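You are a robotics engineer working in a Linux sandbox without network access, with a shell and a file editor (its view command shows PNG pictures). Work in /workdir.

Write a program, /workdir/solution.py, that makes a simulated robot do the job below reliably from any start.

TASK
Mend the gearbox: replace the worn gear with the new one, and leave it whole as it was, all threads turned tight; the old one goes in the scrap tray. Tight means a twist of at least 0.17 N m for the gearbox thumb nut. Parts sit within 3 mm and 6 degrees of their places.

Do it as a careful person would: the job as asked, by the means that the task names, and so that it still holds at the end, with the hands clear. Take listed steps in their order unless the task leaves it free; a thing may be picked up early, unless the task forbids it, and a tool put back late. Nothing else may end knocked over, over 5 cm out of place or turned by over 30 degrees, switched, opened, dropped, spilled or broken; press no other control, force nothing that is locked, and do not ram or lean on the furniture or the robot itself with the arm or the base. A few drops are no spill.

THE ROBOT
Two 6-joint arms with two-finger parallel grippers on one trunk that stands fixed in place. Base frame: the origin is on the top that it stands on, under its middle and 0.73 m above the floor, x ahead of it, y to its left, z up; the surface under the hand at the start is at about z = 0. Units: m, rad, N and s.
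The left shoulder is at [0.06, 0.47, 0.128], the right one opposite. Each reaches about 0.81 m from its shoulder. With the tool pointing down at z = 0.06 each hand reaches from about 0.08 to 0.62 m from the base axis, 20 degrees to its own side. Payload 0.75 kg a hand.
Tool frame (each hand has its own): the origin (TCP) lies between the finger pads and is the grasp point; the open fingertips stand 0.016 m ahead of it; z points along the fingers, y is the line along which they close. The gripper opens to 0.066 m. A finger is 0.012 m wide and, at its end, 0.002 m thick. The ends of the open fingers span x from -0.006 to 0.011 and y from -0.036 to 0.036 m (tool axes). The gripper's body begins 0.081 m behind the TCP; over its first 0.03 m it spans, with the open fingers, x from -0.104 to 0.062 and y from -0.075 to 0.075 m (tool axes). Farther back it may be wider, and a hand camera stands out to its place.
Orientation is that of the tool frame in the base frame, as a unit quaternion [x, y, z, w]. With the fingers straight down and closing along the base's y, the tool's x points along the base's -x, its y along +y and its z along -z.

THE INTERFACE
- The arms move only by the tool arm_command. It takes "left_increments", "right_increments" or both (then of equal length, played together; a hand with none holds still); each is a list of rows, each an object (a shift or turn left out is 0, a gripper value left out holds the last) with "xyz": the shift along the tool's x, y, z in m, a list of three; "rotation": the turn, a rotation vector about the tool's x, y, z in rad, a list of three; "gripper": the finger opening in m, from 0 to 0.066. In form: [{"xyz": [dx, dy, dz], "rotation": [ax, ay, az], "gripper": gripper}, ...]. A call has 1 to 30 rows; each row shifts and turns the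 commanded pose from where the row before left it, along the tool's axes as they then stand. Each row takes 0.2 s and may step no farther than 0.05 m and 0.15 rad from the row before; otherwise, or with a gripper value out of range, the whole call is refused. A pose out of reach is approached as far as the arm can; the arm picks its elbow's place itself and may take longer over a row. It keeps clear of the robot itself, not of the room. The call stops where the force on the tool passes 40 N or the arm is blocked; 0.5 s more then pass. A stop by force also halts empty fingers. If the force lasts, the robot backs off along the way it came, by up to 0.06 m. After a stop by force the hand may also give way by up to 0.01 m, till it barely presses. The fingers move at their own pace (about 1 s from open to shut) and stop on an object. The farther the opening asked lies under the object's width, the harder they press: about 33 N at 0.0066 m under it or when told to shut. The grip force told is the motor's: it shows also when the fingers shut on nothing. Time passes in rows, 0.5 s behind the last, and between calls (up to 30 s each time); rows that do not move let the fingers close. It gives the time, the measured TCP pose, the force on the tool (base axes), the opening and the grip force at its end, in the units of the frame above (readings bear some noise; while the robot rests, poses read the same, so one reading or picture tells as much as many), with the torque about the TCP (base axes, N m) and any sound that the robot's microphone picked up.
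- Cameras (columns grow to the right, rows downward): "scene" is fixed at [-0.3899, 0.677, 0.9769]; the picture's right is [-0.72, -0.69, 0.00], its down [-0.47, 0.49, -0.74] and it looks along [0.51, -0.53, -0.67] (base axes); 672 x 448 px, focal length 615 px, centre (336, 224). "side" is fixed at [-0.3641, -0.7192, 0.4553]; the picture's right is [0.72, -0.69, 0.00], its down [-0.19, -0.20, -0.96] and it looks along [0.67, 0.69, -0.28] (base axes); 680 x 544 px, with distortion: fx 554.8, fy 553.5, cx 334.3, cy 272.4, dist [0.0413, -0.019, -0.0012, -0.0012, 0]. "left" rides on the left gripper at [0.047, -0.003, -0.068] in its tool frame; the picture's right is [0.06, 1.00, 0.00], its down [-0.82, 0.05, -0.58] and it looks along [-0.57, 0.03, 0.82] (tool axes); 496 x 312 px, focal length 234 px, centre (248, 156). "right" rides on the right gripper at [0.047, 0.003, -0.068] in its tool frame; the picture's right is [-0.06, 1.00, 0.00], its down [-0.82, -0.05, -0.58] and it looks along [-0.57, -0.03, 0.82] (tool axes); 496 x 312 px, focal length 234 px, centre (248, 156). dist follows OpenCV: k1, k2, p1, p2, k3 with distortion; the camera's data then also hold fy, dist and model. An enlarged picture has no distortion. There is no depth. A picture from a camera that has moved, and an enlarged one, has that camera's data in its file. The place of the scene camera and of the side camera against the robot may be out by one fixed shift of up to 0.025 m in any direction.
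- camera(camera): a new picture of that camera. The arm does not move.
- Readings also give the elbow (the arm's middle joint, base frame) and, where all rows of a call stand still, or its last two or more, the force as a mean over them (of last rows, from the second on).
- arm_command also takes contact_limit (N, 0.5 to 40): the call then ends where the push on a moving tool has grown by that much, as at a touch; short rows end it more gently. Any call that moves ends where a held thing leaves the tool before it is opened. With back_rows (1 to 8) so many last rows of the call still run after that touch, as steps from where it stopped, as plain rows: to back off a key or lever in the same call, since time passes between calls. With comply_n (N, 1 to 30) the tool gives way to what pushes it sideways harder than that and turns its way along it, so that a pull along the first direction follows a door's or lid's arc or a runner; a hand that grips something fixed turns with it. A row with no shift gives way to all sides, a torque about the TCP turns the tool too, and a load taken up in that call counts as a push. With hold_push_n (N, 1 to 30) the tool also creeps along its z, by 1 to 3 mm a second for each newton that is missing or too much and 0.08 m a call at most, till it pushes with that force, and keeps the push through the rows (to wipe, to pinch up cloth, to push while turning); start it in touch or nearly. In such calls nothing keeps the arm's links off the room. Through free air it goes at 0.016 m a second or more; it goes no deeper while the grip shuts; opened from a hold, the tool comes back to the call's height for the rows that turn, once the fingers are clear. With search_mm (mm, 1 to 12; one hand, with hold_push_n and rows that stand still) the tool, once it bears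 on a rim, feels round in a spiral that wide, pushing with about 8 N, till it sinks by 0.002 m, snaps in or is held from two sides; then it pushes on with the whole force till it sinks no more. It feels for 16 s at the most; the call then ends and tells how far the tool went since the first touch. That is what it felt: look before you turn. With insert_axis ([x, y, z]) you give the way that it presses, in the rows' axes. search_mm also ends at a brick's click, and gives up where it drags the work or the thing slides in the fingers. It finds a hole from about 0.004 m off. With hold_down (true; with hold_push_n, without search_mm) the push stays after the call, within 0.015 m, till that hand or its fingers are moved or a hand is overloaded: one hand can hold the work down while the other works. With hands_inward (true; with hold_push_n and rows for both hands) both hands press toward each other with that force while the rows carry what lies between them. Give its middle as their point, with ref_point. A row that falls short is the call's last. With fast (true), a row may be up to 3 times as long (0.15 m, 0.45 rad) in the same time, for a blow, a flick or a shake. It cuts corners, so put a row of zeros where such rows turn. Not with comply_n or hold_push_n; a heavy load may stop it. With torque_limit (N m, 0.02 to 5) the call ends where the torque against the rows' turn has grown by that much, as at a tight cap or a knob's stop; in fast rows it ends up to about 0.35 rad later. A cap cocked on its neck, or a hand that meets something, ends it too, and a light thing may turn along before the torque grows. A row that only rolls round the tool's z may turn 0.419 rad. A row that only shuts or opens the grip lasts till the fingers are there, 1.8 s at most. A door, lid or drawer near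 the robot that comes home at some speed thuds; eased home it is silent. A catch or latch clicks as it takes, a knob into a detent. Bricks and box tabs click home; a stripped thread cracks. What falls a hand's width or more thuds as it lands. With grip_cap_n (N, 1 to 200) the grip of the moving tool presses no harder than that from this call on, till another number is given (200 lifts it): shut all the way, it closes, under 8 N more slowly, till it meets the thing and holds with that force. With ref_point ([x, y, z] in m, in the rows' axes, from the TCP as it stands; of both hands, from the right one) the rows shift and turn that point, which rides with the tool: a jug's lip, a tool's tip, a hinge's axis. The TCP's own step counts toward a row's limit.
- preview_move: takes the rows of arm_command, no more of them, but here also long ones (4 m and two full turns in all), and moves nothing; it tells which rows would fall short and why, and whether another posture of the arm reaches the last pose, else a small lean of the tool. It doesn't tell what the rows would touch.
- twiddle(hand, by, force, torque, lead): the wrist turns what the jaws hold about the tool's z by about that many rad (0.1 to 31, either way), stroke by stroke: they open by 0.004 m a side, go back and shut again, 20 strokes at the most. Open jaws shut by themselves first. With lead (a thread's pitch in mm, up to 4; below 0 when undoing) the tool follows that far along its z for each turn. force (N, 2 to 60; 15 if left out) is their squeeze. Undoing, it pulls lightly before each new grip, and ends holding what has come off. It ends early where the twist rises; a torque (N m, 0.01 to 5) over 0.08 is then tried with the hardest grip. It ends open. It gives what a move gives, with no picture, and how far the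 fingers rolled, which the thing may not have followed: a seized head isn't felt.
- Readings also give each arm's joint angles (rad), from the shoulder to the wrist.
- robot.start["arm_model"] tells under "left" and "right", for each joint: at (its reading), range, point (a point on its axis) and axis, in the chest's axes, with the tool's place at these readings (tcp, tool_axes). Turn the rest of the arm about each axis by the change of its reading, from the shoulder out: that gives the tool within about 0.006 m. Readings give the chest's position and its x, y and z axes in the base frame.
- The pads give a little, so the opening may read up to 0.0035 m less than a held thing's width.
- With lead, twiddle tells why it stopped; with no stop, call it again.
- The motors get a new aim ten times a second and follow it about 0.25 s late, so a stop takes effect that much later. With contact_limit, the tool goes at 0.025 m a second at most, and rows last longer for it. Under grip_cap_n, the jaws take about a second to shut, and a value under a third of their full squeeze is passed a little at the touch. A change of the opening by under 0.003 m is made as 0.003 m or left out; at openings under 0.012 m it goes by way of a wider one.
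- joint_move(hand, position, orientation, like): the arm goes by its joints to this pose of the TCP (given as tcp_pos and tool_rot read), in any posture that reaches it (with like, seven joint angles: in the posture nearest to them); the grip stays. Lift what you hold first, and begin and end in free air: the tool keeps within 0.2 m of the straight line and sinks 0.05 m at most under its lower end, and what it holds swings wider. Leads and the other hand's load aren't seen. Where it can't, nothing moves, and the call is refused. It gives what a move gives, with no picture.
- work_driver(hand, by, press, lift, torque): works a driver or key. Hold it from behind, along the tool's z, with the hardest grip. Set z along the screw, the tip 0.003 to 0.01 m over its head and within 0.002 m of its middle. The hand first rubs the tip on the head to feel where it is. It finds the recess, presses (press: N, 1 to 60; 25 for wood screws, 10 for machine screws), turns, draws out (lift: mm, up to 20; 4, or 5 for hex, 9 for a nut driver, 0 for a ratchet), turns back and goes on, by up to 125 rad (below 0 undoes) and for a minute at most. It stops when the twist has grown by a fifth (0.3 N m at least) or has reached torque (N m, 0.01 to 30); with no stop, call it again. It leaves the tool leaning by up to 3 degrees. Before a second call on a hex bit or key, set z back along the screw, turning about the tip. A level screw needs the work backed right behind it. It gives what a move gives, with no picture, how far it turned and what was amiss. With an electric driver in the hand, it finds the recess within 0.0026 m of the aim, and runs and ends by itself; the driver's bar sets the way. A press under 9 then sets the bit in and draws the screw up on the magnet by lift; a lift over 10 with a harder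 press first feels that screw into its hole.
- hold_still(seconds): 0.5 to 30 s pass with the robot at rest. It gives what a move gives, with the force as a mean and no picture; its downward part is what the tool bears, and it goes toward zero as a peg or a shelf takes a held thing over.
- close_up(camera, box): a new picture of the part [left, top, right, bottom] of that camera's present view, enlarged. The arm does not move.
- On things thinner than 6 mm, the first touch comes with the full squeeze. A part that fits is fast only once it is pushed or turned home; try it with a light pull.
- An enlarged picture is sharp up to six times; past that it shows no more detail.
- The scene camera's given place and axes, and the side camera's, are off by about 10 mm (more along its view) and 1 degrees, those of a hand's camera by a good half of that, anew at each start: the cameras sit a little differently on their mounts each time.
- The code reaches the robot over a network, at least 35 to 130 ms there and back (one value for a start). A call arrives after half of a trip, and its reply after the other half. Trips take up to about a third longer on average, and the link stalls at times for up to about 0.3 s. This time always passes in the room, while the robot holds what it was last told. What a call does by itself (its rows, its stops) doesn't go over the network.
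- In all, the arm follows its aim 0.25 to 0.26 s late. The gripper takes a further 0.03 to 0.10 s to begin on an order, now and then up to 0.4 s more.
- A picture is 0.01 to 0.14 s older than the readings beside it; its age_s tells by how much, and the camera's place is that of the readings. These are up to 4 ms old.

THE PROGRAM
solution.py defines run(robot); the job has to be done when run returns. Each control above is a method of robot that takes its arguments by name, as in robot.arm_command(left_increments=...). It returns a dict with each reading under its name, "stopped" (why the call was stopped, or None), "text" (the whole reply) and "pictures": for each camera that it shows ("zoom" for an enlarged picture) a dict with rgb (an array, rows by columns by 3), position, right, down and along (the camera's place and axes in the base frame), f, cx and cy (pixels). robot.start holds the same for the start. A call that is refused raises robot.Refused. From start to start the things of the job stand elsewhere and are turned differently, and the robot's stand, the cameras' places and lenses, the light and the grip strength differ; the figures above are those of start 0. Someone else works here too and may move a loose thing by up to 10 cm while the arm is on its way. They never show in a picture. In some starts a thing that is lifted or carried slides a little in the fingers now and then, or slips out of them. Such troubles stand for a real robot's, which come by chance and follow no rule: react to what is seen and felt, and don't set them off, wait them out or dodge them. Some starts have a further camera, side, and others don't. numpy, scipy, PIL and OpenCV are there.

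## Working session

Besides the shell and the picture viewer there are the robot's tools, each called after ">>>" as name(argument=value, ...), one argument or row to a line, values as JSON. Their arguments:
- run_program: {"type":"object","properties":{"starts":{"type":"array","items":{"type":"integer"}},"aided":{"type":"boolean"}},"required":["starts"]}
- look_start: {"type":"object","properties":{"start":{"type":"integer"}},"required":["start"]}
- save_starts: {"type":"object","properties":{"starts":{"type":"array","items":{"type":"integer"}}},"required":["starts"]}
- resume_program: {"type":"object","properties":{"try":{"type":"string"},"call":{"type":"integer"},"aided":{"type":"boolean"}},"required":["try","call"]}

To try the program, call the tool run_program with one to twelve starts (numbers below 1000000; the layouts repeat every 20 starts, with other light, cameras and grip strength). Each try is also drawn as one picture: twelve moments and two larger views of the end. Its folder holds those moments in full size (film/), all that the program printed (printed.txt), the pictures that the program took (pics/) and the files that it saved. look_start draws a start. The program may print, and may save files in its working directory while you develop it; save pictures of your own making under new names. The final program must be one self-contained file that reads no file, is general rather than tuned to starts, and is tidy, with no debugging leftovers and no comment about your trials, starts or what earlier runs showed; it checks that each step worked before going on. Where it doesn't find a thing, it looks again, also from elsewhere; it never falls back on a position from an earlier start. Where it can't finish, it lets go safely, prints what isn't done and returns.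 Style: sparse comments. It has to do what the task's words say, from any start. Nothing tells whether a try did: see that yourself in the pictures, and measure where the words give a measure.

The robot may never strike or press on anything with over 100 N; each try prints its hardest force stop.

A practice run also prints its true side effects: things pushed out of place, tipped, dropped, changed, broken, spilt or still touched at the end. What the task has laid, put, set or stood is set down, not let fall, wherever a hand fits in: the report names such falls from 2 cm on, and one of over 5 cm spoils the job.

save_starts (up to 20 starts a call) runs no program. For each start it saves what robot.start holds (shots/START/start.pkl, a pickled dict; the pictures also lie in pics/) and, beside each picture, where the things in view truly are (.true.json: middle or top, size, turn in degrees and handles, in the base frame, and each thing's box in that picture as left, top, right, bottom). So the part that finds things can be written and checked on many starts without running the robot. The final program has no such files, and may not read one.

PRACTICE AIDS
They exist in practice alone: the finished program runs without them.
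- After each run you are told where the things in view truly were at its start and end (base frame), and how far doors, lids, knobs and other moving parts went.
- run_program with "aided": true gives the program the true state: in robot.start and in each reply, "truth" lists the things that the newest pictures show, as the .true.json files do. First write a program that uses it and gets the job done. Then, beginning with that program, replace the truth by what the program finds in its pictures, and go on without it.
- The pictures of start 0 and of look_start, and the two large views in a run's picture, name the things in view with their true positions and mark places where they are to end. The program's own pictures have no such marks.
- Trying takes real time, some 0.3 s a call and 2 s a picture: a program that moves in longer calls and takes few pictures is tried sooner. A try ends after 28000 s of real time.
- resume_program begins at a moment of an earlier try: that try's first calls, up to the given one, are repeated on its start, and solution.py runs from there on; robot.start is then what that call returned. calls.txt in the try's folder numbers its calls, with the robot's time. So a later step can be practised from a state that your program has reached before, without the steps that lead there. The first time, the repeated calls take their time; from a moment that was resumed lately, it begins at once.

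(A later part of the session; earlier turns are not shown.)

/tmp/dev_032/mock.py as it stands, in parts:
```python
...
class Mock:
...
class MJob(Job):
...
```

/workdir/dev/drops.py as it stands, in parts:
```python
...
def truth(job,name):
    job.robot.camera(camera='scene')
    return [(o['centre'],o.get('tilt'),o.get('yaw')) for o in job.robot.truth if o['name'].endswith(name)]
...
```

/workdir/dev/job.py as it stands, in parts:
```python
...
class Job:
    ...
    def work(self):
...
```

```bash
cd /workdir; cat > /tmp/mock2.py <<'E'
import sys,os; sys.path.insert(0,'/workdir/dev')
from mock import *
os.makedirs('/tmp/m'+sys.argv[1],exist_ok=True); os.chdir('/tmp/m'+sys.argv[1])
rng=np.random.default_rng(int(sys.argv[1]))
G=[(.225,.035),(.225,-.115),(.225,-.165),(.175,-.165),(.275,-.065),(.275,-.115),(.325,-.115),(.325,-.165),(.175,.085),(.275,.085),(.375,-.065),(.375,-.015),(.225,-.215),(.325,.085)]
for g in G[int(sys.argv[1])::2]:
  for k in range(2):
    open('log.txt','w'); r=Mock(0); r.laid=[]
    d=rng.uniform((.01,-.245),(.15,-.15))
    r.truth['bearing bridge']['centre']=[*g,.077]; r.truth['new gear']['centre']=[g[0]+d[0],g[1]+d[1],.019]
    J=r.job=MJob(r); J.work()
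    print(g,np.round(d,2),'t',round(r.t),'far %.3f'%r.far,'room',r.minroom[0],'short',r.worst[:1],' '.join(r.laid),flush=True)
E
(python3 /tmp/mock2.py 0 > /tmp/o0 2>&1 & python3 /tmp/mock2.py 1 > /tmp/o1 2>&1; wait); cat /tmp/o0 /tmp/o1 | grep -v "is mended" | cut -c1-230
```

```text
(0.225, 0.035) [ 0.1  -0.22] t 562 far 0.539 room 0.0151 short [] l:thumb(-89,110) r:thumb(0,-149) l:bridge(160,0) l:middle(110,140) l:worn(0,178) r:new(90,-39)
(0.225, 0.035) [ 0.02 -0.24] t 568 far 0.539 room 0.0151 short [] l:thumb(-89,110) r:thumb(0,-149) l:bridge(160,0) l:middle(110,140) l:worn(0,178) r:new(90,-39)
(0.225, -0.165) [ 0.12 -0.16] t 526 far 0.532 room 0.0065 short [] r:thumb(-89,100) r:thumb(40,-149) r:bridge(150,0) r:middle(110,150) r:worn(0,178)
(0.225, -0.165) [ 0.09 -0.18] t 520 far 0.532 room 0.0066 short [] r:thumb(-89,100) r:thumb(160,-139) r:bridge(140,0) r:middle(110,150) r:worn(0,178)
(0.275, -0.065) [ 0.09 -0.16] t 547 far 0.543 room 0.0222 short [] l:thumb(110,140) r:thumb(-79,-139) r:bridge(140,0) r:middle(0,-159) l:worn(0,178)
(0.275, -0.065) [ 0.12 -0.24] t 549 far 0.543 room 0.0218 short [] l:thumb(110,120) r:thumb(-79,-139) r:bridge(100,-79) r:middle(0,-159) l:worn(0,178)
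(0.325, -0.115) [ 0.13 -0.24] t 547 far 0.535 room 0.0154 short [] r:thumb(-89,90) r:thumb(-79,-139) r:bridge(100,-79) r:middle(0,-159) r:worn(-159,60) l:worn(0,178)
(0.325, -0.115) [ 0.11 -0.23] t 552 far 0.535 room 0.0154 short [] r:thumb(-89,90) r:thumb(-79,-139) r:bridge(120,-69) r:middle(0,-159) r:worn(-159,60) l:worn(0,178)
(0.175, 0.085) [ 0.13 -0.19] t 567 far 0.531 room 0.0164 short [] l:thumb(90,-9) r:thumb(0,-149) l:bridge(150,40) l:middle(110,190) l:worn(0,178) r:new(100,-99)
(0.175, 0.085) [ 0.05 -0.2 ] t 568 far 0.531 room 0.0164 short [] l:thumb(90,-9) r:thumb(0,-149) l:bridge(150,40) l:middle(110,190) l:worn(0,178) r:new(100,-99)
(0.375, -0.065) [ 0.01 -0.23] t 568 far 0.547 room 0.0153 short [] l:thumb(-89,90) r:thumb(-89,-189) r:bridge(100,-79) r:middle(-19,-159) r:worn(-159,40) l:worn(0,178)
(0.375, -0.065) [ 0.1  -0.18] t 564 far 0.547 room 0.0218 short [] l:thumb(100,200) r:thumb(0,-149) r:bridge(-89,0) r:middle(100,-69) r:worn(-159,40) l:worn(0,178)
(0.225, -0.215) [ 0.1  -0.21] t 521 far 0.504 room 0.0065 short [] r:thumb(-89,70) r:thumb(70,-149) r:bridge(140,0) r:middle(120,160) r:worn(0,178)
(0.225, -0.215) [ 0.15 -0.15] t 514 far 0.504 room 0.0065 short [] r:thumb(-89,70) r:thumb(70,-149) r:bridge(140,0) r:middle(120,160) r:worn(0,178)
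(0.225, -0.115) [ 0.08 -0.15] t 552 far 0.532 room 0.0123 short [] r:thumb(160,-139) r:thumb(130,-199) r:bridge(140,0) r:middle(0,-159) r:worn(-79,60) l:worn(0,178)
(0.225, -0.115) [ 0.03 -0.15] t 550 far 0.532 room 0.0123 short [] r:thumb(-89,-49) r:thumb(160,-199) r:bridge(100,-79) r:middle(150,60) r:worn(-79,60) l:worn(0,178)
(0.175, -0.165) [ 0.05 -0.2 ] t 525 far 0.497 room 0.0067 short [] r:thumb(150,70) r:thumb(160,-199) r:bridge(110,-79) r:middle(110,130) r:worn(0,178)
(0.175, -0.165) [ 0.13 -0.21] t 528 far 0.521 room 0.0067 short [] r:thumb(100,-129) r:thumb(160,-139) r:bridge(140,0) r:middle(120,160) r:worn(0,178)
(0.275, -0.115) [ 0.09 -0.24] t 546 far 0.532 room 0.0123 short [] r:thumb(-89,10) r:thumb(-79,-139) r:bridge(100,-79) r:middle(0,-159) r:worn(-79,70) l:worn(0,178)
(0.275, -0.115) [ 0.12 -0.19] t 548 far 0.532 room 0.0123 short [] r:thumb(100,-129) r:thumb(-79,-139) r:bridge(140,0) r:middle(0,-159) r:worn(-79,70) l:worn(0,178)
(0.325, -0.165) [ 0.06 -0.17] t 545 far 0.535 room 0.0154 short [] r:thumb(-89,90) r:thumb(120,-139) r:bridge(140,0) r:middle(-29,-159) r:worn(-159,110) l:worn(0,178)
(0.325, -0.165) [ 0.05 -0.2 ] t 553 far 0.535 room 0.0154 short [] r:thumb(-89,90) r:thumb(160,-199) r:bridge(110,-79) r:middle(-19,-159) r:worn(-159,110) l:worn(0,178)
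(0.275, 0.085) [ 0.03 -0.21] t 562 far 0.532 room 0.0133 short [] l:thumb(-89,90) r:thumb(-9,-149) l:bridge(140,0) l:middle(120,160) l:worn(0,178) r:new(-79,-129)
(0.275, 0.085) [ 0.04 -0.22] t 559 far 0.532 room 0.0133 short [] l:thumb(-89,90) r:thumb(0,-149) l:bridge(140,0) l:middle(120,160) l:worn(0,178) r:new(-79,-129)
(0.375, -0.015) [ 0.12 -0.22] t 582 far 0.553 room 0.0238 short [] l:thumb(110,160) r:thumb(0,-149) r:bridge(-89,0) r:middle(100,-119) l:worn(0,178) r:new(-159,-19)
(0.375, -0.015) [ 0.08 -0.15] t 577 far 0.554 room 0.0222 short [] l:thumb(110,160) r:thumb(-79,-139) r:bridge(-89,0) r:middle(0,-159) l:worn(0,178) r:new(-159,-19)
(0.325, 0.085) [ 0.14 -0.18] t 563 far 0.558 room 0.0152 short [] l:thumb(-89,90) r:thumb(0,-149) l:bridge(150,30) l:middle(110,180) l:worn(0,178) r:new(-159,-139)
(0.325, 0.085) [ 0.09 -0.22] t 561 far 0.537 room 0.0152 short [] l:thumb(-89,90) r:thumb(0,-149) l:bridge(150,30) l:middle(110,180) l:worn(0,178) r:new(-159,-139)
```

```bash
cd /workdir; python3 dev/build.py dev; cat solution.py
```

```text
import sys
sys.path.insert(0,'/workdir/dev')
from job import *
import job
from devlog import Rec
def run(robot):
    job.run(Rec(robot))
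```

>>> run_program(
  starts=[217,218,219,220,221,222,223,224,225,226,227,228],
  aided=true,
)

```text
start 217: the program ran to its end; ended at 722 s after 403 calls; force stops 0; side effects: none; picture: runs/036_start217/film.png
truly, at the start (base frame, m): output gear middle [0.325, -0.101, 0.048], turned -90.0 degrees; new gear middle [0.336, -0.216, 0.019], turned -3.0 degrees; middle gear middle [0.325, -0.065, 0.058], turned -90.0 degrees; bearing bridge middle [0.325, -0.065, 0.077], turned -90.0 degrees; gearbox thumb nut middle [0.325, 0.023, 0.089], turned -90.0 degrees; gearbox thumb nut middle [0.325, -0.153, 0.089], turned -90.0 degrees; worn gear middle [0.325, -0.029, 0.053], turned -90.0 degrees; scrap top [0.325, 0.113, 0.013], turned -90.0 degrees; scrap tray middle [0.325, 0.113, 0.02], turned -90.0 degrees; gearbox case middle [0.35, -0.065, 0.049], turned -90.0 degrees; gearbox board middle [0.36, -0.065, 0.005], turned -90.0 degrees; gearbox leaflet middle [0.633, -0.044, 0.133], turned -89.0 degrees; dust cloth middle [0.501, 0.324, 0.001], its own corners [[0.368, 0.46, 0.002], [0.364, 0.2, 0.001], [0.627, 0.193, 0.001], [0.63, 0.453, 0.002]], 100% lying open
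truly, at the end (base frame, m): output gear middle [0.321, -0.098, 0.048], turned -91.0 degrees; new gear middle [0.322, -0.026, 0.053], turned -16.0 degrees; middle gear middle [0.322, -0.062, 0.058], turned -90.0 degrees; bearing bridge middle [0.322, -0.061, 0.077], turned -91.0 degrees; gearbox thumb nut middle [0.323, 0.026, 0.089], turned 40.0 degrees; gearbox thumb nut middle [0.321, -0.15, 0.089], turned 43.0 degrees; worn gear middle [0.325, 0.114, 0.023], turned -90.0 degrees; scrap top [0.325, 0.114, 0.013], turned -90.0 degrees; dust cloth middle [0.501, 0.324, 0.001], its own corners [[0.368, 0.46, 0.002], [0.364, 0.2, 0.001], [0.627, 0.193, 0.001], [0.63, 0.453, 0.002]], 100% lying open; scrap tray middle [0.325, 0.114, 0.02], turned -90.0 degrees; gearbox case middle [0.347, -0.062, 0.049], turned -91.0 degrees; gearbox board middle [0.36, -0.063, 0.005], turned -90.0 degrees
The gearbox is mended.

start 218: the program ran to its end; ended at 723 s after 416 calls; force stops 0; side effects: none; picture: runs/036_start218/film.png
truly, at the start (base frame, m): output gear middle [0.225, -0.101, 0.048], turned -90.0 degrees; new gear middle [0.262, -0.282, 0.019], turned 27.0 degrees; middle gear middle [0.225, -0.065, 0.058], turned -90.0 degrees; bearing bridge middle [0.225, -0.065, 0.077], turned -90.0 degrees; gearbox thumb nut middle [0.225, 0.023, 0.089], turned -90.0 degrees; gearbox thumb nut middle [0.225, -0.153, 0.089], turned -90.0 degrees; worn gear middle [0.225, -0.029, 0.053], turned -90.0 degrees; scrap top [0.225, 0.113, 0.013], turned -90.0 degrees; scrap tray middle [0.225, 0.113, 0.02], turned -90.0 degrees; gearbox leaflet middle [0.531, -0.068, 0.133], turned -89.0 degrees; gearbox case middle [0.25, -0.065, 0.049],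 turned -90.0 degrees; gearbox board middle [0.26, -0.065, 0.005], turned -90.0 degrees; dust cloth middle [0.401, 0.324, 0.001], its own corners [[0.268, 0.46, 0.002], [0.264, 0.2, 0.001], [0.527, 0.193, 0.001], [0.53, 0.453, 0.002]], 100% lying open
truly, at the end (base frame, m): output gear middle [0.224, -0.099, 0.048], turned -89.0 degrees; new gear middle [0.224, -0.027, 0.053], turned 28.0 degrees; middle gear middle [0.224, -0.063, 0.058], turned -89.0 degrees; bearing bridge middle [0.224, -0.063, 0.077], turned -89.0 degrees; gearbox thumb nut middle [0.223, 0.025, 0.089], turned 40.0 degrees; gearbox thumb nut middle [0.225, -0.151, 0.089], turned 36.0 degrees; worn gear middle [0.225, 0.113, 0.023], turned -90.0 degrees; scrap top [0.225, 0.113, 0.013], turned -90.0 degrees; dust cloth middle [0.401, 0.324, 0.001], its own corners [[0.268, 0.46, 0.002], [0.264, 0.2, 0.001], [0.527, 0.193, 0.001], [0.53, 0.453, 0.002]], 100% lying open; scrap tray middle [0.225, 0.113, 0.02], turned -90.0 degrees; gearbox leaflet middle [0.531, -0.068, 0.133], turned -89.0 degrees; gearbox board middle [0.261, -0.064, 0.005], turned -90.0 degrees; gearbox case middle [0.249, -0.063, 0.049], turned -89.0 degrees
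Trying again: stopped in row 9 (right hand): the held thing left the tool
The gearbox is mended.

start 219: the program ran to its end; ended at 878 s after 559 calls; force stops 0; side effects: none; picture: runs/036_start219/film.png
truly, at the start (base frame, m): output gear middle [0.275, -0.001, 0.048], turned -90.0 degrees; new gear middle [0.414, -0.144, 0.019], turned -44.0 degrees; middle gear middle [0.275, 0.035, 0.058], turned -90.0 degrees; bearing bridge middle [0.275, 0.035, 0.077], turned -90.0 degrees; gearbox thumb nut middle [0.275, 0.123, 0.089], turned -90.0 degrees; gearbox thumb nut middle [0.275, -0.053, 0.089], turned -90.0 degrees; worn gear middle [0.275, 0.071, 0.053], turned -90.0 degrees; scrap top [0.275, 0.213, 0.013], turned -90.0 degrees; gearbox case middle [0.3, 0.035, 0.049], turned -90.0 degrees; gearbox board middle [0.31, 0.035, 0.005], turned -90.0 degrees; scrap tray middle [0.275, 0.213, 0.02], turned -90.0 degrees; gearbox leaflet middle [0.575, 0.029, 0.133], turned -91.0 degrees; dust cloth middle [0.451, 0.424, 0.001], its own corners [[0.318, 0.56, 0.002], [0.314, 0.3, 0.001], [0.577, 0.293, 0.001], [0.58, 0.553, 0.002]], 100% lying open
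truly, at the end (base frame, m): output gear middle [0.273, -0.002, 0.048], turned -90.0 degrees; new gear middle [0.273, 0.07, 0.053], turned -45.0 degrees; middle gear middle [0.273, 0.034, 0.058], turned -91.0 degrees; bearing bridge middle [0.273, 0.034, 0.077], turned -90.0 degrees; gearbox thumb nut middle [0.274, 0.122, 0.089], turned 42.0 degrees; gearbox thumb nut middle [0.272, -0.054, 0.089], turned 41.0 degrees; worn gear middle [0.277, 0.209, 0.023], turned -90.0 degrees; scrap top [0.276, 0.213, 0.013], turned -90.0 degrees; dust cloth middle [0.451, 0.424, 0.001], its own corners [[0.318, 0.56, 0.002], [0.314, 0.3, 0.001], [0.577, 0.293, 0.001], [0.58, 0.553, 0.002]], 100% lying open; scrap tray middle [0.276, 0.213, 0.02], turned -90.0 degrees; gearbox case middle [0.298, 0.034, 0.049], turned -90.0 degrees; gearbox board middle [0.31, 0.034, 0.005], turned -90.0 degrees
Trying again: the new gear slid in the fingers
Trying again: the new gear slid in the fingers
Trying again: the new gear slid in the fingers
The gearbox is mended.

start 220: the program ran to its end; ended at 715 s after 400 calls; force stops 0; side effects: none; picture: runs/036_start220/film.png
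truly, at the start (base frame, m): output gear middle [0.175, -0.001, 0.048], turned -90.0 degrees; new gear middle [0.295, -0.178, 0.019], turned 165.0 degrees; middle gear middle [0.175, 0.035, 0.058], turned -90.0 degrees; bearing bridge middle [0.175, 0.035, 0.077], turned -90.0 degrees; gearbox thumb nut middle [0.175, 0.123, 0.089], turned -90.0 degrees; gearbox thumb nut middle [0.175, -0.053, 0.089], turned -90.0 degrees; worn gear middle [0.175, 0.071, 0.053], turned -90.0 degrees; scrap top [0.175, 0.213, 0.013], turned -90.0 degrees; gearbox case middle [0.2, 0.035, 0.049], turned -90.0 degrees; gearbox board middle [0.21, 0.035, 0.005], turned -90.0 degrees; gearbox leaflet middle [0.486, 0.026, 0.133], turned -91.0 degrees; dust cloth middle [0.351, 0.424, 0.001], its own corners [[0.218, 0.56, 0.002], [0.214, 0.3, 0.001], [0.477, 0.293, 0.001], [0.48, 0.553, 0.002]], 100% lying open; scrap tray middle [0.175, 0.213, 0.02], turned -90.0 degrees
truly, at the end (base frame, m): output gear middle [0.178, 0.0, 0.048], turned -91.0 degrees; new gear middle [0.179, 0.071, 0.053], turned 167.0 degrees; middle gear middle [0.179, 0.035, 0.058], turned -90.0 degrees; bearing bridge middle [0.179, 0.035, 0.077], turned -90.0 degrees; gearbox thumb nut middle [0.179, 0.123, 0.089], turned 43.0 degrees; gearbox thumb nut middle [0.178, -0.053, 0.089], turned 39.0 degrees; worn gear middle [0.178, 0.211, 0.023], turned -89.0 degrees; scrap top [0.175, 0.212, 0.013], turned -90.0 degrees; dust cloth middle [0.351, 0.424, 0.001], its own corners [[0.218, 0.56, 0.002], [0.214, 0.3, 0.001], [0.477, 0.293, 0.001], [0.48, 0.553, 0.002]], 100% lying open; scrap tray middle [0.175, 0.212, 0.02], turned -90.0 degrees; gearbox leaflet middle [0.486, 0.026, 0.133], turned -91.0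 degrees; gearbox case middle [0.203, 0.035, 0.049], turned -90.0 degrees; gearbox board middle [0.211, 0.033, 0.005], turned -90.0 degrees
Trying again: the gearbox is not where it was
The gearbox is mended.

start 221: the program ran to its end; ended at 762 s after 464 calls; force stops 0; side effects: none; picture: runs/036_start221/film.png
truly, at the start (base frame, m): output gear middle [0.225, -0.051, 0.048], turned -90.0 degrees; new gear middle [0.261, -0.226, 0.019], turned 34.0 degrees; middle gear middle [0.225, -0.015, 0.058], turned -90.0 degrees; bearing bridge middle [0.225, -0.015, 0.077], turned -90.0 degrees; gearbox thumb nut middle [0.225, 0.073, 0.089], turned -90.0 degrees; gearbox thumb nut middle [0.225, -0.103, 0.089], turned -90.0 degrees; worn gear middle [0.225, 0.021, 0.053], turned -90.0 degrees; scrap top [0.225, 0.163, 0.013], turned -90.0 degrees; gearbox case middle [0.25, -0.015, 0.049], turned -90.0 degrees; gearbox board middle [0.26, -0.015, 0.005], turned -90.0 degrees; scrap tray middle [0.225, 0.163, 0.02], turned -90.0 degrees; gearbox leaflet middle [0.528, -0.025, 0.133], turned -89.0 degrees; dust cloth middle [0.401, 0.374, 0.001], its own corners [[0.268, 0.51, 0.002], [0.264, 0.25, 0.001], [0.527, 0.243, 0.001], [0.53, 0.503, 0.002]], 100% lying open
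truly, at the end (base frame, m): output gear middle [0.226, -0.049, 0.048], turned -89.0 degrees; new gear middle [0.225, 0.023, 0.053], turned 40.0 degrees; middle gear middle [0.226, -0.013, 0.058], turned -89.0 degrees; bearing bridge middle [0.226, -0.013, 0.077], turned -89.0 degrees; gearbox thumb nut middle [0.225, 0.075, 0.089], turned 31.0 degrees; gearbox thumb nut middle [0.227, -0.101, 0.089], turned 33.0 degrees; worn gear middle [0.226, 0.165, 0.023], turned -90.0 degrees; scrap top [0.226, 0.166, 0.013], turned -90.0 degrees; dust cloth middle [0.401, 0.374, 0.001], its own corners [[0.268, 0.51, 0.002], [0.264, 0.25, 0.001], [0.527, 0.243, 0.001], [0.53, 0.503, 0.002]], 100% lying open; scrap tray middle [0.226, 0.166, 0.02], turned -90.0 degrees; gearbox leaflet middle [0.528, -0.025, 0.133], turned -89.0 degrees; gearbox case middle [0.251, -0.013, 0.049], turned -89.0 degrees; gearbox board middle [0.262, -0.011, 0.005], turned -90.0 degrees
Trying again: the middle gear slid in the fingers
Trying again: stopped in row 6 (right hand): the held thing left the tool
Trying again: the middle gear slid in the fingers
The gearbox is mended.

start 222: the program ran to its end; ended at 784 s after 469 calls; force stops 0; side effects: none; picture: runs/036_start222/film.png
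truly, at the start (base frame, m): output gear middle [0.175, -0.151, 0.048], turned -90.0 degrees; new gear middle [0.267, -0.354, 0.015], turned -6.0 degrees; middle gear middle [0.175, -0.115, 0.058], turned -90.0 degrees; bearing bridge middle [0.175, -0.115, 0.077], turned -90.0 degrees; gearbox thumb nut middle [0.175, -0.027, 0.089], turned -90.0 degrees; gearbox thumb nut middle [0.175, -0.203, 0.089], turned -90.0 degrees; worn gear middle [0.175, -0.079, 0.053], turned -90.0 degrees; scrap top [0.175, 0.063, 0.013], turned -90.0 degrees; gearbox leaflet middle [0.481, -0.131, 0.133], turned -88.0 degrees; dust cloth middle [0.351, 0.274, 0.001], its own corners [[0.218, 0.41, 0.002], [0.214, 0.15, 0.001], [0.477, 0.143, 0.001], [0.48, 0.403, 0.002]], 100% lying open; gearbox board middle [0.21, -0.115, 0.005], turned -90.0 degrees; gearbox case middle [0.2, -0.115, 0.049], turned -90.0 degrees
truly, at the end (base frame, m): output gear middle [0.175, -0.149, 0.048], turned -91.0 degrees; new gear middle [0.176, -0.077, 0.053], turned -8.0 degrees; middle gear middle [0.176, -0.113, 0.058], turned -90.0 degrees; bearing bridge middle [0.176, -0.113, 0.077], turned -91.0 degrees; gearbox thumb nut middle [0.177, -0.025, 0.089], turned -49.0 degrees; gearbox thumb nut middle [0.174, -0.201, 0.089], turned 35.0 degrees; worn gear middle [0.178, 0.066, 0.023], turned -91.0 degrees; scrap top [0.176, 0.064, 0.013], turned -90.0 degrees; dust cloth middle [0.351, 0.274, 0.001], its own corners [[0.218, 0.41, 0.002], [0.214, 0.15, 0.001], [0.477, 0.143, 0.001], [0.48, 0.403, 0.002]], 100% lying open; gearbox leaflet middle [0.481, -0.131, 0.133], turned -88.0 degrees; gearbox board middle [0.211, -0.113, 0.005], turned -90.0 degrees; gearbox case middle [0.2, -0.114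, 0.049], turned -91.0 degrees; scrap tray middle [0.176, 0.064, 0.02], turned -90.0 degrees
Trying again: the middle gear slid in the fingers
Trying again: stopped in row 7 (right hand): the held thing left the tool
The gearbox is mended.

start 223: the program ran to its end; ended at 689 s after 392 calls; force stops 0; side effects: none; picture: runs/036_start223/film.png
truly, at the start (base frame, m): output gear middle [0.225, -0.051, 0.048], turned -90.0 degrees; new gear middle [0.273, -0.228, 0.019], turned -110.0 degrees; middle gear middle [0.225, -0.015, 0.058], turned -90.0 degrees; bearing bridge middle [0.225, -0.015, 0.077], turned -90.0 degrees; gearbox thumb nut middle [0.225, 0.073, 0.089], turned -90.0 degrees; gearbox thumb nut middle [0.225, -0.103, 0.089], turned -90.0 degrees; worn gear middle [0.225, 0.021, 0.053], turned -90.0 degrees; scrap top [0.225, 0.163, 0.013], turned -90.0 degrees; scrap tray middle [0.225, 0.163, 0.02], turned -90.0 degrees; gearbox case middle [0.25, -0.015, 0.049], turned -90.0 degrees; gearbox board middle [0.26, -0.015, 0.005], turned -90.0 degrees; gearbox leaflet middle [0.525, -0.015, 0.133], turned -90.0 degrees; dust cloth middle [0.401, 0.374, 0.001], its own corners [[0.268, 0.51, 0.002], [0.264, 0.25, 0.001], [0.527, 0.243, 0.001], [0.53, 0.503, 0.002]], 100% lying open
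truly, at the end (base frame, m): output gear middle [0.227, -0.051, 0.048], turned -89.0 degrees; new gear middle [0.226, 0.021, 0.053], turned -110.0 degrees; middle gear middle [0.227, -0.015, 0.058], turned -89.0 degrees; bearing bridge middle [0.227, -0.016, 0.077], turned -89.0 degrees; gearbox thumb nut middle [0.225, 0.073, 0.089], turned 177.0 degrees; gearbox thumb nut middle [0.229, -0.103, 0.089], turned 37.0 degrees; worn gear middle [0.226, 0.162, 0.023], turned -90.0 degrees; scrap top [0.225, 0.163, 0.013], turned -90.0 degrees; dust cloth middle [0.401, 0.374, 0.001], its own corners [[0.268, 0.51, 0.002], [0.264, 0.25, 0.001], [0.527, 0.243, 0.001], [0.53, 0.503, 0.002]], 100% lying open; scrap tray middle [0.225, 0.163, 0.02], turned -90.0 degrees; gearbox leaflet middle [0.525, -0.015, 0.133], turned -90.0 degrees; gearbox board middle [0.26, -0.015, 0.005], turned -90.0 degrees; gearbox case middle [0.252, -0.015, 0.049], turned -89.0 degrees
The gearbox is mended.

start 224: the program ran to its end; ended at 702 s after 403 calls; force stops 0; side effects: none; picture: runs/036_start224/film.png
truly, at the start (base frame, m): output gear middle [0.175, -0.001, 0.048], turned -90.0 degrees; new gear middle [0.248, -0.208, 0.014], turned 92.0 degrees; middle gear middle [0.175, 0.035, 0.058], turned -90.0 degrees; bearing bridge middle [0.175, 0.035, 0.077], turned -90.0 degrees; gearbox thumb nut middle [0.175, 0.123, 0.089], turned -90.0 degrees; gearbox thumb nut middle [0.175, -0.053, 0.089], turned -90.0 degrees; worn gear middle [0.175, 0.071, 0.053], turned -90.0 degrees; scrap top [0.175, 0.213, 0.013], turned -90.0 degrees; dust cloth middle [0.351, 0.424, 0.001], its own corners [[0.218, 0.56, 0.002], [0.214, 0.3, 0.001], [0.477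, 0.293, 0.001], [0.48, 0.553, 0.002]], 100% lying open; scrap tray middle [0.175, 0.213, 0.02], turned -90.0 degrees; gearbox leaflet middle [0.488, 0.035, 0.133], turned -91.0 degrees
truly, at the end (base frame, m): output gear middle [0.175, 0.002, 0.048], turned -90.0 degrees; new gear middle [0.175, 0.074, 0.053], turned 91.0 degrees; middle gear middle [0.175, 0.039, 0.058], turned -91.0 degrees; bearing bridge middle [0.176, 0.039, 0.077], turned -90.0 degrees; gearbox thumb nut middle [0.175, 0.127, 0.089], turned 42.0 degrees; gearbox thumb nut middle [0.176, -0.049, 0.089], turned 36.0 degrees; worn gear middle [0.176, 0.213, 0.023], turned -91.0 degrees; scrap top [0.175, 0.215, 0.013], turned -90.0 degrees; dust cloth middle [0.351, 0.424, 0.001], its own corners [[0.218, 0.56, 0.002], [0.214, 0.3, 0.001], [0.477, 0.293, 0.001], [0.48, 0.553, 0.002]], 100% lying open; scrap tray middle [0.175, 0.215, 0.02], turned -90.0 degrees; gearbox leaflet middle [0.488, 0.035, 0.133], turned -91.0 degrees; gearbox case middle [0.2, 0.039, 0.049], turned -90.0 degrees; gearbox board middle [0.211, 0.038, 0.005], turned -90.0 degrees
The gearbox is mended.

start 225: the program ran to its end; ended at 675 s after 378 calls; force stops 0; side effects: none; picture: runs/036_start225/film.png
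truly, at the start (base frame, m): output gear middle [0.175, -0.051, 0.048], turned -90.0 degrees; new gear middle [0.292, -0.212, 0.019], turned 25.0 degrees; middle gear middle [0.175, -0.015, 0.058], turned -90.0 degrees; bearing bridge middle [0.175, -0.015, 0.077], turned -90.0 degrees; gearbox thumb nut middle [0.175, 0.073, 0.089], turned -90.0 degrees; gearbox thumb nut middle [0.175, -0.103, 0.089], turned -90.0 degrees; worn gear middle [0.175, 0.021, 0.053], turned -90.0 degrees; scrap top [0.175, 0.163, 0.013], turned -90.0 degrees; gearbox leaflet middle [0.476, -0.034, 0.133], turned -91.0 degrees; gearbox case middle [0.2, -0.015, 0.049], turned -90.0 degrees; gearbox board middle [0.21, -0.015, 0.005], turned -90.0 degrees; scrap tray middle [0.175, 0.163, 0.02], turned -90.0 degrees; dust cloth middle [0.351, 0.374, 0.001], its own corners [[0.218, 0.51, 0.002], [0.214, 0.25, 0.001], [0.477, 0.243, 0.001], [0.48, 0.503, 0.002]], 100% lying open
truly, at the end (base frame, m): output gear middle [0.176, -0.052, 0.048], turned -91.0 degrees; new gear middle [0.177, 0.02, 0.053], turned 24.0 degrees; middle gear middle [0.177, -0.016, 0.058], turned -92.0 degrees; bearing bridge middle [0.177, -0.016, 0.077], turned -91.0 degrees; gearbox thumb nut middle [0.178, 0.072, 0.089], turned 38.0 degrees; gearbox thumb nut middle [0.175, -0.104, 0.089], turned 38.0 degrees; worn gear middle [0.178, 0.157, 0.023], turned -90.0 degrees; scrap top [0.176, 0.16, 0.013], turned -90.0 degrees; dust cloth middle [0.351, 0.374, 0.001], its own corners [[0.218, 0.51, 0.002], [0.214, 0.25, 0.001], [0.477, 0.243, 0.001], [0.48, 0.503, 0.002]], 100% lying open; scrap tray middle [0.176, 0.16, 0.02], turned -90.0 degrees; gearbox leaflet middle [0.476, -0.034, 0.133], turned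 -91.0 degrees
The gearbox is mended.

start 226: the program ran to its end; ended at 727 s after 419 calls; force stops 0; side effects: none; picture: runs/036_start226/film.png
truly, at the start (base frame, m): output gear middle [0.325, -0.101, 0.048], turned -90.0 degrees; new gear middle [0.341, -0.283, 0.019], turned 45.0 degrees; middle gear middle [0.325, -0.065, 0.058], turned -90.0 degrees; bearing bridge middle [0.325, -0.065, 0.077], turned -90.0 degrees; gearbox thumb nut middle [0.325, 0.023, 0.089], turned -90.0 degrees; gearbox thumb nut middle [0.325, -0.153, 0.089], turned -90.0 degrees; worn gear middle [0.325, -0.029, 0.053], turned -90.0 degrees; scrap top [0.325, 0.113, 0.013], turned -90.0 degrees; scrap tray middle [0.325, 0.113, 0.02], turned -90.0 degrees; gearbox case middle [0.35, -0.065, 0.049], turned -90.0 degrees; gearbox board middle [0.36, -0.065, 0.005], turned -90.0 degrees; gearbox leaflet middle [0.625, -0.057, 0.133], turned -90.0 degrees; dust cloth middle [0.501, 0.324, 0.001], its own corners [[0.368, 0.46, 0.002], [0.364, 0.2, 0.001], [0.627, 0.193, 0.001], [0.63, 0.453, 0.002]], 100% lying open
truly, at the end (base frame, m): output gear middle [0.32, -0.1, 0.048], turned -91.0 degrees; new gear middle [0.322, -0.028, 0.053], turned 43.0 degrees; middle gear middle [0.321, -0.064, 0.058], turned -91.0 degrees; bearing bridge middle [0.32, -0.064, 0.077], turned -91.0 degrees; gearbox thumb nut middle [0.323, 0.024, 0.089], turned 40.0 degrees; gearbox thumb nut middle [0.318, -0.152, 0.089], turned 35.0 degrees; worn gear middle [0.326, 0.114, 0.023], turned -90.0 degrees; scrap top [0.325, 0.114, 0.013], turned -90.0 degrees; dust cloth middle [0.501, 0.324, 0.001], its own corners [[0.368, 0.46, 0.002], [0.364, 0.2, 0.001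], [0.627, 0.193, 0.001], [0.63, 0.453, 0.002]], 100% lying open; scrap tray middle [0.325, 0.114, 0.02], turned -90.0 degrees; gearbox case middle [0.346, -0.064, 0.049], turned -91.0 degrees; gearbox board middle [0.36, -0.064, 0.005], turned -90.0 degrees
The gearbox is mended.

start 227: the program ran to its end; ended at 841 s after 487 calls; force stops 0; side effects: none; picture: runs/036_start227/film.png
truly, at the start (base frame, m): output gear middle [0.175, -0.151, 0.048], turned -90.0 degrees; new gear middle [0.325, -0.299, 0.019], turned -1.0 degrees; middle gear middle [0.175, -0.115, 0.058], turned -90.0 degrees; bearing bridge middle [0.175, -0.115, 0.077], turned -90.0 degrees; gearbox thumb nut middle [0.175, -0.027, 0.089], turned -90.0 degrees; gearbox thumb nut middle [0.175, -0.203, 0.089], turned -90.0 degrees; worn gear middle [0.175, -0.079, 0.053], turned -90.0 degrees; scrap top [0.175, 0.063, 0.013], turned -90.0 degrees; dust cloth middle [0.351, 0.274, 0.001], its own corners [[0.218, 0.41, 0.002], [0.214, 0.15, 0.001], [0.477, 0.143, 0.001], [0.48, 0.403, 0.002]], 100% lying open; gearbox leaflet middle [0.482, -0.097, 0.133], turned -92.0 degrees; gearbox case middle [0.2, -0.115, 0.049], turned -90.0 degrees; gearbox board middle [0.21, -0.115, 0.005], turned -90.0 degrees
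truly, at the end (base frame, m): output gear middle [0.172, -0.149, 0.048], turned -91.0 degrees; new gear middle [0.174, -0.077, 0.053], turned -3.0 degrees; middle gear middle [0.173, -0.113, 0.058], turned 57.0 degrees; bearing bridge middle [0.173, -0.113, 0.077], turned -91.0 degrees; gearbox thumb nut middle [0.175, -0.025, 0.089], turned 172.0 degrees; gearbox thumb nut middle [0.171, -0.201, 0.089], turned 41.0 degrees; worn gear middle [0.175, 0.063, 0.023], turned -90.0 degrees; scrap top [0.175, 0.063, 0.013], turned -90.0 degrees; dust cloth middle [0.351, 0.274, 0.001], its own corners [[0.218, 0.41, 0.002], [0.214, 0.15, 0.001], [0.477, 0.143, 0.001], [0.48, 0.403, 0.002]], 100% lying open; gearbox leaflet middle [0.482, -0.097, 0.133], turned -92.0 degrees; gearbox board middle [0.21, -0.114, 0.005], turned -90.0 degrees; gearbox case middle [0.198, -0.114, 0.049], turned -91.0 degrees; scrap tray middle [0.175, 0.063, 0.02], turned -90.0 degrees
Trying again: the thumb nut is not where it was
Trying again: stopped in row 10 (right hand): the held thing left the tool
Trying again: the middle gear slid in the fingers
The gearbox is mended.

start 228: the program ran to its end; ended at 673 s after 388 calls; force stops 0; side effects: none; picture: runs/036_start228/film.png
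truly, at the start (base frame, m): output gear middle [0.225, -0.101, 0.048], turned -90.0 degrees; new gear middle [0.341, -0.256, 0.019], turned 24.0 degrees; middle gear middle [0.225, -0.065, 0.058], turned -90.0 degrees; bearing bridge middle [0.225, -0.065, 0.077], turned -90.0 degrees; gearbox thumb nut middle [0.225, 0.023, 0.089], turned -90.0 degrees; gearbox thumb nut middle [0.225, -0.153, 0.089], turned -90.0 degrees; worn gear middle [0.225, -0.029, 0.053], turned -90.0 degrees; scrap top [0.225, 0.113, 0.013], turned -90.0 degrees; gearbox case middle [0.25, -0.065, 0.049], turned -90.0 degrees; gearbox board middle [0.26, -0.065, 0.005], turned -90.0 degrees; gearbox leaflet middle [0.532, -0.063, 0.133], turned -91.0 degrees; scrap tray middle [0.225, 0.113, 0.02], turned -90.0 degrees; dust cloth middle [0.401, 0.324, 0.001], its own corners [[0.268, 0.46, 0.002], [0.264, 0.2, 0.001], [0.527, 0.193, 0.001], [0.53, 0.453, 0.002]], 100% lying open
truly, at the end (base frame, m): output gear middle [0.226, -0.098, 0.048], turned -90.0 degrees; new gear middle [0.226, -0.026, 0.053], turned 24.0 degrees; middle gear middle [0.226, -0.062, 0.058], turned -90.0 degrees; bearing bridge middle [0.226, -0.062, 0.077], turned -90.0 degrees; gearbox thumb nut middle [0.225, 0.026, 0.089], turned 41.0 degrees; gearbox thumb nut middle [0.226, -0.15, 0.089], turned 35.0 degrees; worn gear middle [0.227, 0.114, 0.023], turned -89.0 degrees; scrap top [0.226, 0.114, 0.013], turned -90.0 degrees; dust cloth middle [0.401, 0.324, 0.001], its own corners [[0.268, 0.46, 0.002], [0.264, 0.2, 0.001], [0.527, 0.193, 0.001], [0.53, 0.453, 0.002]], 100% lying open; scrap tray middle [0.226, 0.114, 0.02], turned -90.0 degrees; gearbox leaflet middle [0.532, -0.063, 0.133],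 turned -91.0 degrees; gearbox board middle [0.261, -0.063, 0.005], turned -90.0 degrees; gearbox case middle [0.251, -0.062, 0.049], turned -90.0 degrees
The gearbox is mended.
```

```bash
cd /workdir; for n in 218 219 220 221 222 223 227; do echo "#### $n"; grep -E "^(TROUBLE|TIGHTENED|REGRIP|HOLD|GRIP middle|NUT home)" runs/036_start$n/log.txt | cut -c1-120 | tr '\n' ';' | sed 's/ gear//g; s/thumb //g; s/  */ /g'; echo; grep -E "see  .*middle" runs/036_start$n/log.txt | tail -1 | sed 's/moved \[[^]]*\]//'; done
```

```text
#### 218
TROUBLE 254.9 stopped in row 9 (right hand): the held thing left the tool;GRIP middle 303.6 0.0145 [-0. -0.4 1. -2.7 1.8 4. ];HOLD new [ 0.4 -0.1 0.4] 0.5;GRIP middle 387.9 0.0145 [ 0.1 0.2 -0.5 -6.4 7.9 -0.2];HOLD middle [-0.5 -0.3 0.6] 0.9;HOLD bridge [-0.6 0. -0.4] 0.1;HOLD nut [-0.3 -0.1 1.4] 0.8;TIGHTENED friction 0.01 twist 0.34 11 1.8 0.0228 0.0228;NUT home 0.0001544167425823334;HOLD nut [ 0.3 -0.1 -0. ] 0.7;REGRIP [0.14 0.11 0.17 0.21 0.22 0.27 0.31 0.29 0.26 0.25 0.26 0.23] 0.0228 0.0228;TIGHTENED friction 0.02 twist 0.29 5 1.6 0.0228 0.0228;NUT home -0.0006015295186063974;
 see  230_middle r 400.1 0.55 89 col 0.50  at [221.  -62.8  43.2] tilt 0.2 [([0.225, -0.065, 0.058], 0)]
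#### 219
GRIP middle 267.3 0.0144 [ 0.8 -0.3 0.5 10.7 -1.1 -1.5];HOLD new [0.3 0.2 0.2] 1.2;HOLD new [ 1.9 -0.1 -0.3] 5.1;HOLD new [ 3. -0.2 -0.7] 9.2;TROUBLE 393.2 the new slid in the fingers;HOLD new [ 0.6 -0.1 0. ] 0.1;HOLD new [ 1.3 -0.2 -0.2] 2.6;HOLD new [ 2.9 -0.2 -0.7] 8.4;TROUBLE 442.3 the new slid in the fingers;HOLD new [ 0.4 -0.1 0.3] 0.4;HOLD new [ 2.1 -0.2 -0.2] 5.8;HOLD new [ 3.2 -0.3 -0.5] 9.8;TROUBLE 491.1 the new slid in the fingers;HOLD new [-0.5 -0.1 -0.9] 0.5;GRIP middle 536.0 0.0144 [-0.6 -0.2 0.8 -0.8 7.3 -5.1];HOLD middle [ 0.2 -0.2 -0.9] 0.9;HOLD bridge [ 0.4 -0. 0.4] 0.1;HOLD nut [ 0.1 -0.2 0.3] 0.5;TIGHTENED friction -0.01 twist 0.34 11 1.8 0.0227 0.0227;NUT home -0.0003397645252837811;HOLD nut [ 0.3 -0.1 1.5] 0.9;TIGHTENED friction 0.03 twist 0.31 7 1.8 0.0227 0.023;NUT home -0.00010329731406504006;
 see  376_middle l 556.9 0.63 99 col 0.57  at [273.7  37.3  43.1] tilt 0.2 [([0.276, 0.035, 0.058], 0)]
#### 220
GRIP middle 267.0 0.0144 [-0.4 0.2 -0.6 -1. -6.6 -5.1];HOLD new [-0.3 0.1 0.4] 1.1;GRIP middle 378.1 0.0144 [-0.1 0.3 -0.6 1.3 -1.4 0. ];HOLD middle [ 0.2 -0.3 0.5] 0.5;TROUBLE 392.3 thebox is not where it was;HOLD middle [ 0.2 -0.3 0.5] 0.6;HOLD bridge [-0.6 -0.2 0.6] 0.6;HOLD nut [ 0.9 -0.1 1.1] 1.1;TIGHTENED friction -0.01 twist 0.31 7 1.8 0.0228 0.0228;NUT home -0.0009322312106602448;HOLD nut [-0.6 0.1 -0.3] 0.8;TIGHTENED friction -0.00 twist 0.31 9 1.8 0.0228 0.0228;NUT home 0.00029495577975159615;
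 see  241_middle l 420.9 0.51 82 col 0.54  at [178.5  34.6  43.7] tilt 0.1 [([0.175, 0.034, 0.058], 1)]
#### 221
GRIP middle 257.4 0.0145 [-0.6 0. -0.7 7.7 7.3 1.1];HOLD new [ 0.5 -0.1 -0.3] 1.0;HOLD new [ 0.6 -0.1 -0.2] 0.3;GRIP middle 359.2 0.0145 [ 0.1 -0.1 -0.2 -5.5 3.6 0.8];HOLD middle [-0.1 -0.2 4.7] 1.1;TROUBLE 374.4 the middle slid in the fingers;GRIP middle 388.2 0.0145 [-0.5 0.1 0.1 0.2 -1. -2.4];TROUBLE 391.8 stopped in row 6 (right hand): the held thing left the tool;GRIP middle 415.1 0.0145 [ 0.2 0.7 -0.5 -0.4 -2.6 -0.9];HOLD middle [ 0.1 -0.1 7.1] 1.3;TROUBLE 429.7 the middle slid in the fingers;GRIP middle 439.9 0.0145 [-0.3 0.9 -0.9 -2.9 -0.8 -0.8];HOLD middle [ 0.1 -0.2 0.6] 0.4;HOLD bridge [-0.3 -0. 0.2] 0.6;HOLD nut [-0.5 0.2 -0.1] 1.2;TIGHTENED friction 0.03 twist 0.35 12 1.8 0.0225 0.0223;NUT home -0.0003214597823663623;HOLD nut [-0.5 0. 0.3] 0.5;TIGHTENED friction 0.04 twist 0.32 11 1.8 0.0229 0.0231;NUT home -0.000690445037916182;
 see  291_middle r 455.7 0.63 101 col 0.65  at [217.4 -20.2  43.1] tilt 0.1 [([0.226, -0.014, 0.058], 0)]
#### 222
GRIP middle 295.6 0.0145 [-0.8 -0.5 -0.7 -6. -0. 4.5];HOLD new [-0.1 -0.1 -0.6] 0.2;GRIP middle 375.6 0.0145 [ 0.3 0. -0.9 -8.4 -6.5 0.1];HOLD middle [-0.2 -0. 5.8] 0.6;TROUBLE 391.3 the middle slid in the fingers;GRIP middle 407.2 0.0144 [ 0.7 0.1 0.5 -2.7 6. 0.2];TROUBLE 410.6 stopped in row 7 (right hand): the held thing left the tool;GRIP middle 449.2 0.0144 [0.8 0.2 0.2 0.4 2.1 1.1];HOLD middle [-1.1 0.1 -0.4] 0.3;HOLD bridge [ 0.5 -0. -0.3] 0.5;HOLD nut [ 0.2 0. -0.9] 1.1;TIGHTENED friction 0.03 twist 0.33 15 1.8 0.023 0.0227;NUT home 3.872562411805225e-05;HOLD nut [0.2 0.1 0.8] 0.9;TIGHTENED friction 0.04 twist 0.34 11 1.8 0.0228 0.0229;NUT home -0.000323843124215184;
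 see  294_middle r 472.6 0.56 89 col 0.55  at [ 172.3 -112.5   43.1] tilt 0.1 [([0.175, -0.114, 0.058], 0)]
#### 223
GRIP middle 272.6 0.0145 [-0.3 0.1 0.2 0.9 4. 4.5];HOLD new [ 0.1 -0. 1. ] 0.7;GRIP middle 357.4 0.0145 [ 0.2 -0.6 -1. -2.8 -5.1 2. ];HOLD middle [-0.4 0. 1. ] 0.2;HOLD bridge [ 0.2 0.1 -0.6] 0.7;HOLD nut [-0.4 -0. 0.2] 0.1;TIGHTENED friction -0.00 twist 0.34 11 1.8 0.0226 0.0226;NUT home -0.0005188776622875868;HOLD nut [-0.4 0.1 -0.1] 1.0;TIGHTENED friction 0.04 twist 0.31 12 1.8 0.0229 0.0229;NUT home 0.00019659304573993452;
 see  222_middle r 374.7 0.45 76 col 0.57  at [223.8 -15.9  43.7] tilt 0.4 [([0.225, -0.014, 0.058], 0)]
#### 227
TROUBLE 140.7 the nut is not where it was;GRIP middle 277.8 0.0146 [-0.1 0.4 0.7 -4.3 2. 1.7];TROUBLE 283.9 stopped in row 10 (right hand): the held thing left the tool;GRIP middle 310.1 0.0176 [-0.9 0.1 0.1 1.6 2.1 -4.6];GRIP middle 342.1 0.0148 [ 0.2 -0.4 -0.4 -7.5 3.5 -3.5];HOLD new [-0.7 0.1 -0.3] 0.7;GRIP middle 447.2 0.0148 [ 0.8 0.3 -0.5 0.5 6.2 -2.1];GRIP middle 477.2 0.0148 [ 0.2 -0.7 -0.1 -9.1 -0.4 0.2];HOLD middle [ 4.1 -0.2 1.3] 11.8;TROUBLE 492.4 the middle slid in the fingers;GRIP middle 507.1 0.0147 [-0.2 -0. -0.9 4.2 -5.9 -1.1];HOLD middle [0.3 0.4 0.8] 0.7;HOLD bridge [-0.1 -0.2 0.4] 0.3;HOLD nut [ 0.5 0.1 -0.1] 0.4;TIGHTENED friction 0.01 twist 0.31 10 1.8 0.0228 0.0227;NUT home -0.00045469939941392146;HOLD nut [0.7 0. 1. ] 1.0;TIGHTENED friction 0.03 twist 0.32 14 1.8 0.0224 0.0218;NUT home -0.0005493539918316193;
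 see  313_middle r 525.6 0.53 87 col 0.60  at [ 178.  -115.8   43.5] tilt 0.5 [([0.174, -0.115, 0.058], 1)]
```

```bash
cd /workdir; grep -v -E "went|settle" runs/036_start220/log.txt | grep -B12 -A8 TROUBLE | cut -c1-200
```

```text
SEAT new gear [0.1 1.1 0.5] 0.6 [-1.9  5.1 -1.4]
=== STEP 7 fit the middle gear call 201 clock 368.8 real 696
 see  203_middle l 372.2 0.51 135 col 1.00 moved [ 0.6 -1.   1.2  0.7  0.7 -0.1] at [280.9 222.4   9.6] tilt 1.0 [([0.277, 0.222, 0.024], 0)]
 see  205_middle l 375.2 0.45 91 col 0.85 moved [-0.5  0.1  0.1  0.6  0.4  0.3] at [281.3 221.6   9.5] tilt 0.7 [([0.277, 0.222, 0.024], 0)]
GRIP middle gear 378.1 0.0144 [-0.1  0.3 -0.6  1.3 -1.4  0. ]
 look 210 l 383.5 0.57 84 surprise [-1.2 -1.2  0.8  0.1 -0.7 -0.4] at [  0.4  -1.3 129.8] G [178.5  32.2  -1.1] m [ 1.2  0.  -0.3 -0.1]
 see  211_middle l 383.5 0.52 83 col 0.56 moved [ 0.1 -0.3 -0.2  0.5  0.2  0. ] at [177.9  30.5  94.8] tilt 0.6 [([0.175, 0.032, 0.109], 2)]
HOLD middle gear [ 0.2 -0.3  0.5] 0.5
 look 213 l 385.8 0.54 87 surprise [-0.4 -0.4  0.1  0.4 -0.6 -0.1] at [  0.4  -0.4 117.5] G [178.4  32.5  -0.9] m [ 1.2  0.  -0.3 -0.1]
 see  214_middle l 385.8 0.50 80 col 0.57 moved [-0.  -0.   0.1  0.1  0.   0. ] at [178.8  32.1  81.9] tilt 0.3 [([0.176, 0.034, 0.096], 1)]
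ENTER middle gear 27.2 [-0.3  0.1 -1.1]
 look 218 l 392.3 0.34 87 surprise [0.6 0.5 0.1 0.  0.2 0.2] at [-0.2 -0.2 78.9] G [178.4  32.5  -0.8] m [ 1.2  0.  -0.3 -0.1]
TROUBLE 392.3 the gearbox is not where it was
scene gearbox [0.1815 0.064 ] 0.5176282292279863
hand gearbox None 0
hand gearbox [0.179  0.0356] 0.4968896479485668
 look 226 l 403.1 0.48 80 surprise [ 0.1  1.   0.2 -0.1  0.3  0.5] at [139.3  58.4 178.8] G [179.   35.6  -0.4] m [ 1.2  0.  -0.3 -0.1]
 look 228 l 407.0 0.58 84 surprise [-0.4  2.6 -0.1  0.2 -0.5 -0.1] at [  1.1  -1.1 131. ] G [178.9  35.8  -0.9] m [ 1.2  0.  -0.3 -0.1]
 see  229_middle l 407.0 0.52 83 col 0.56 moved [ 0.1  0.  -0.1  0.  -0.   0. ] at [179.8  36.4  95.4] tilt 0.5 [([0.177, 0.037, 0.11], 1)]
HOLD middle gear [ 0.2 -0.3  0.5] 0.6
 look 231 l 409.3 0.51 83 surprise [-0.   0.1  0.4  0.2 -0.3  0. ] at [  0.3   0.3 117.7] G [178.6  34.6  -0.3] m [ 1.2  0.  -0.3 -0.1]
```

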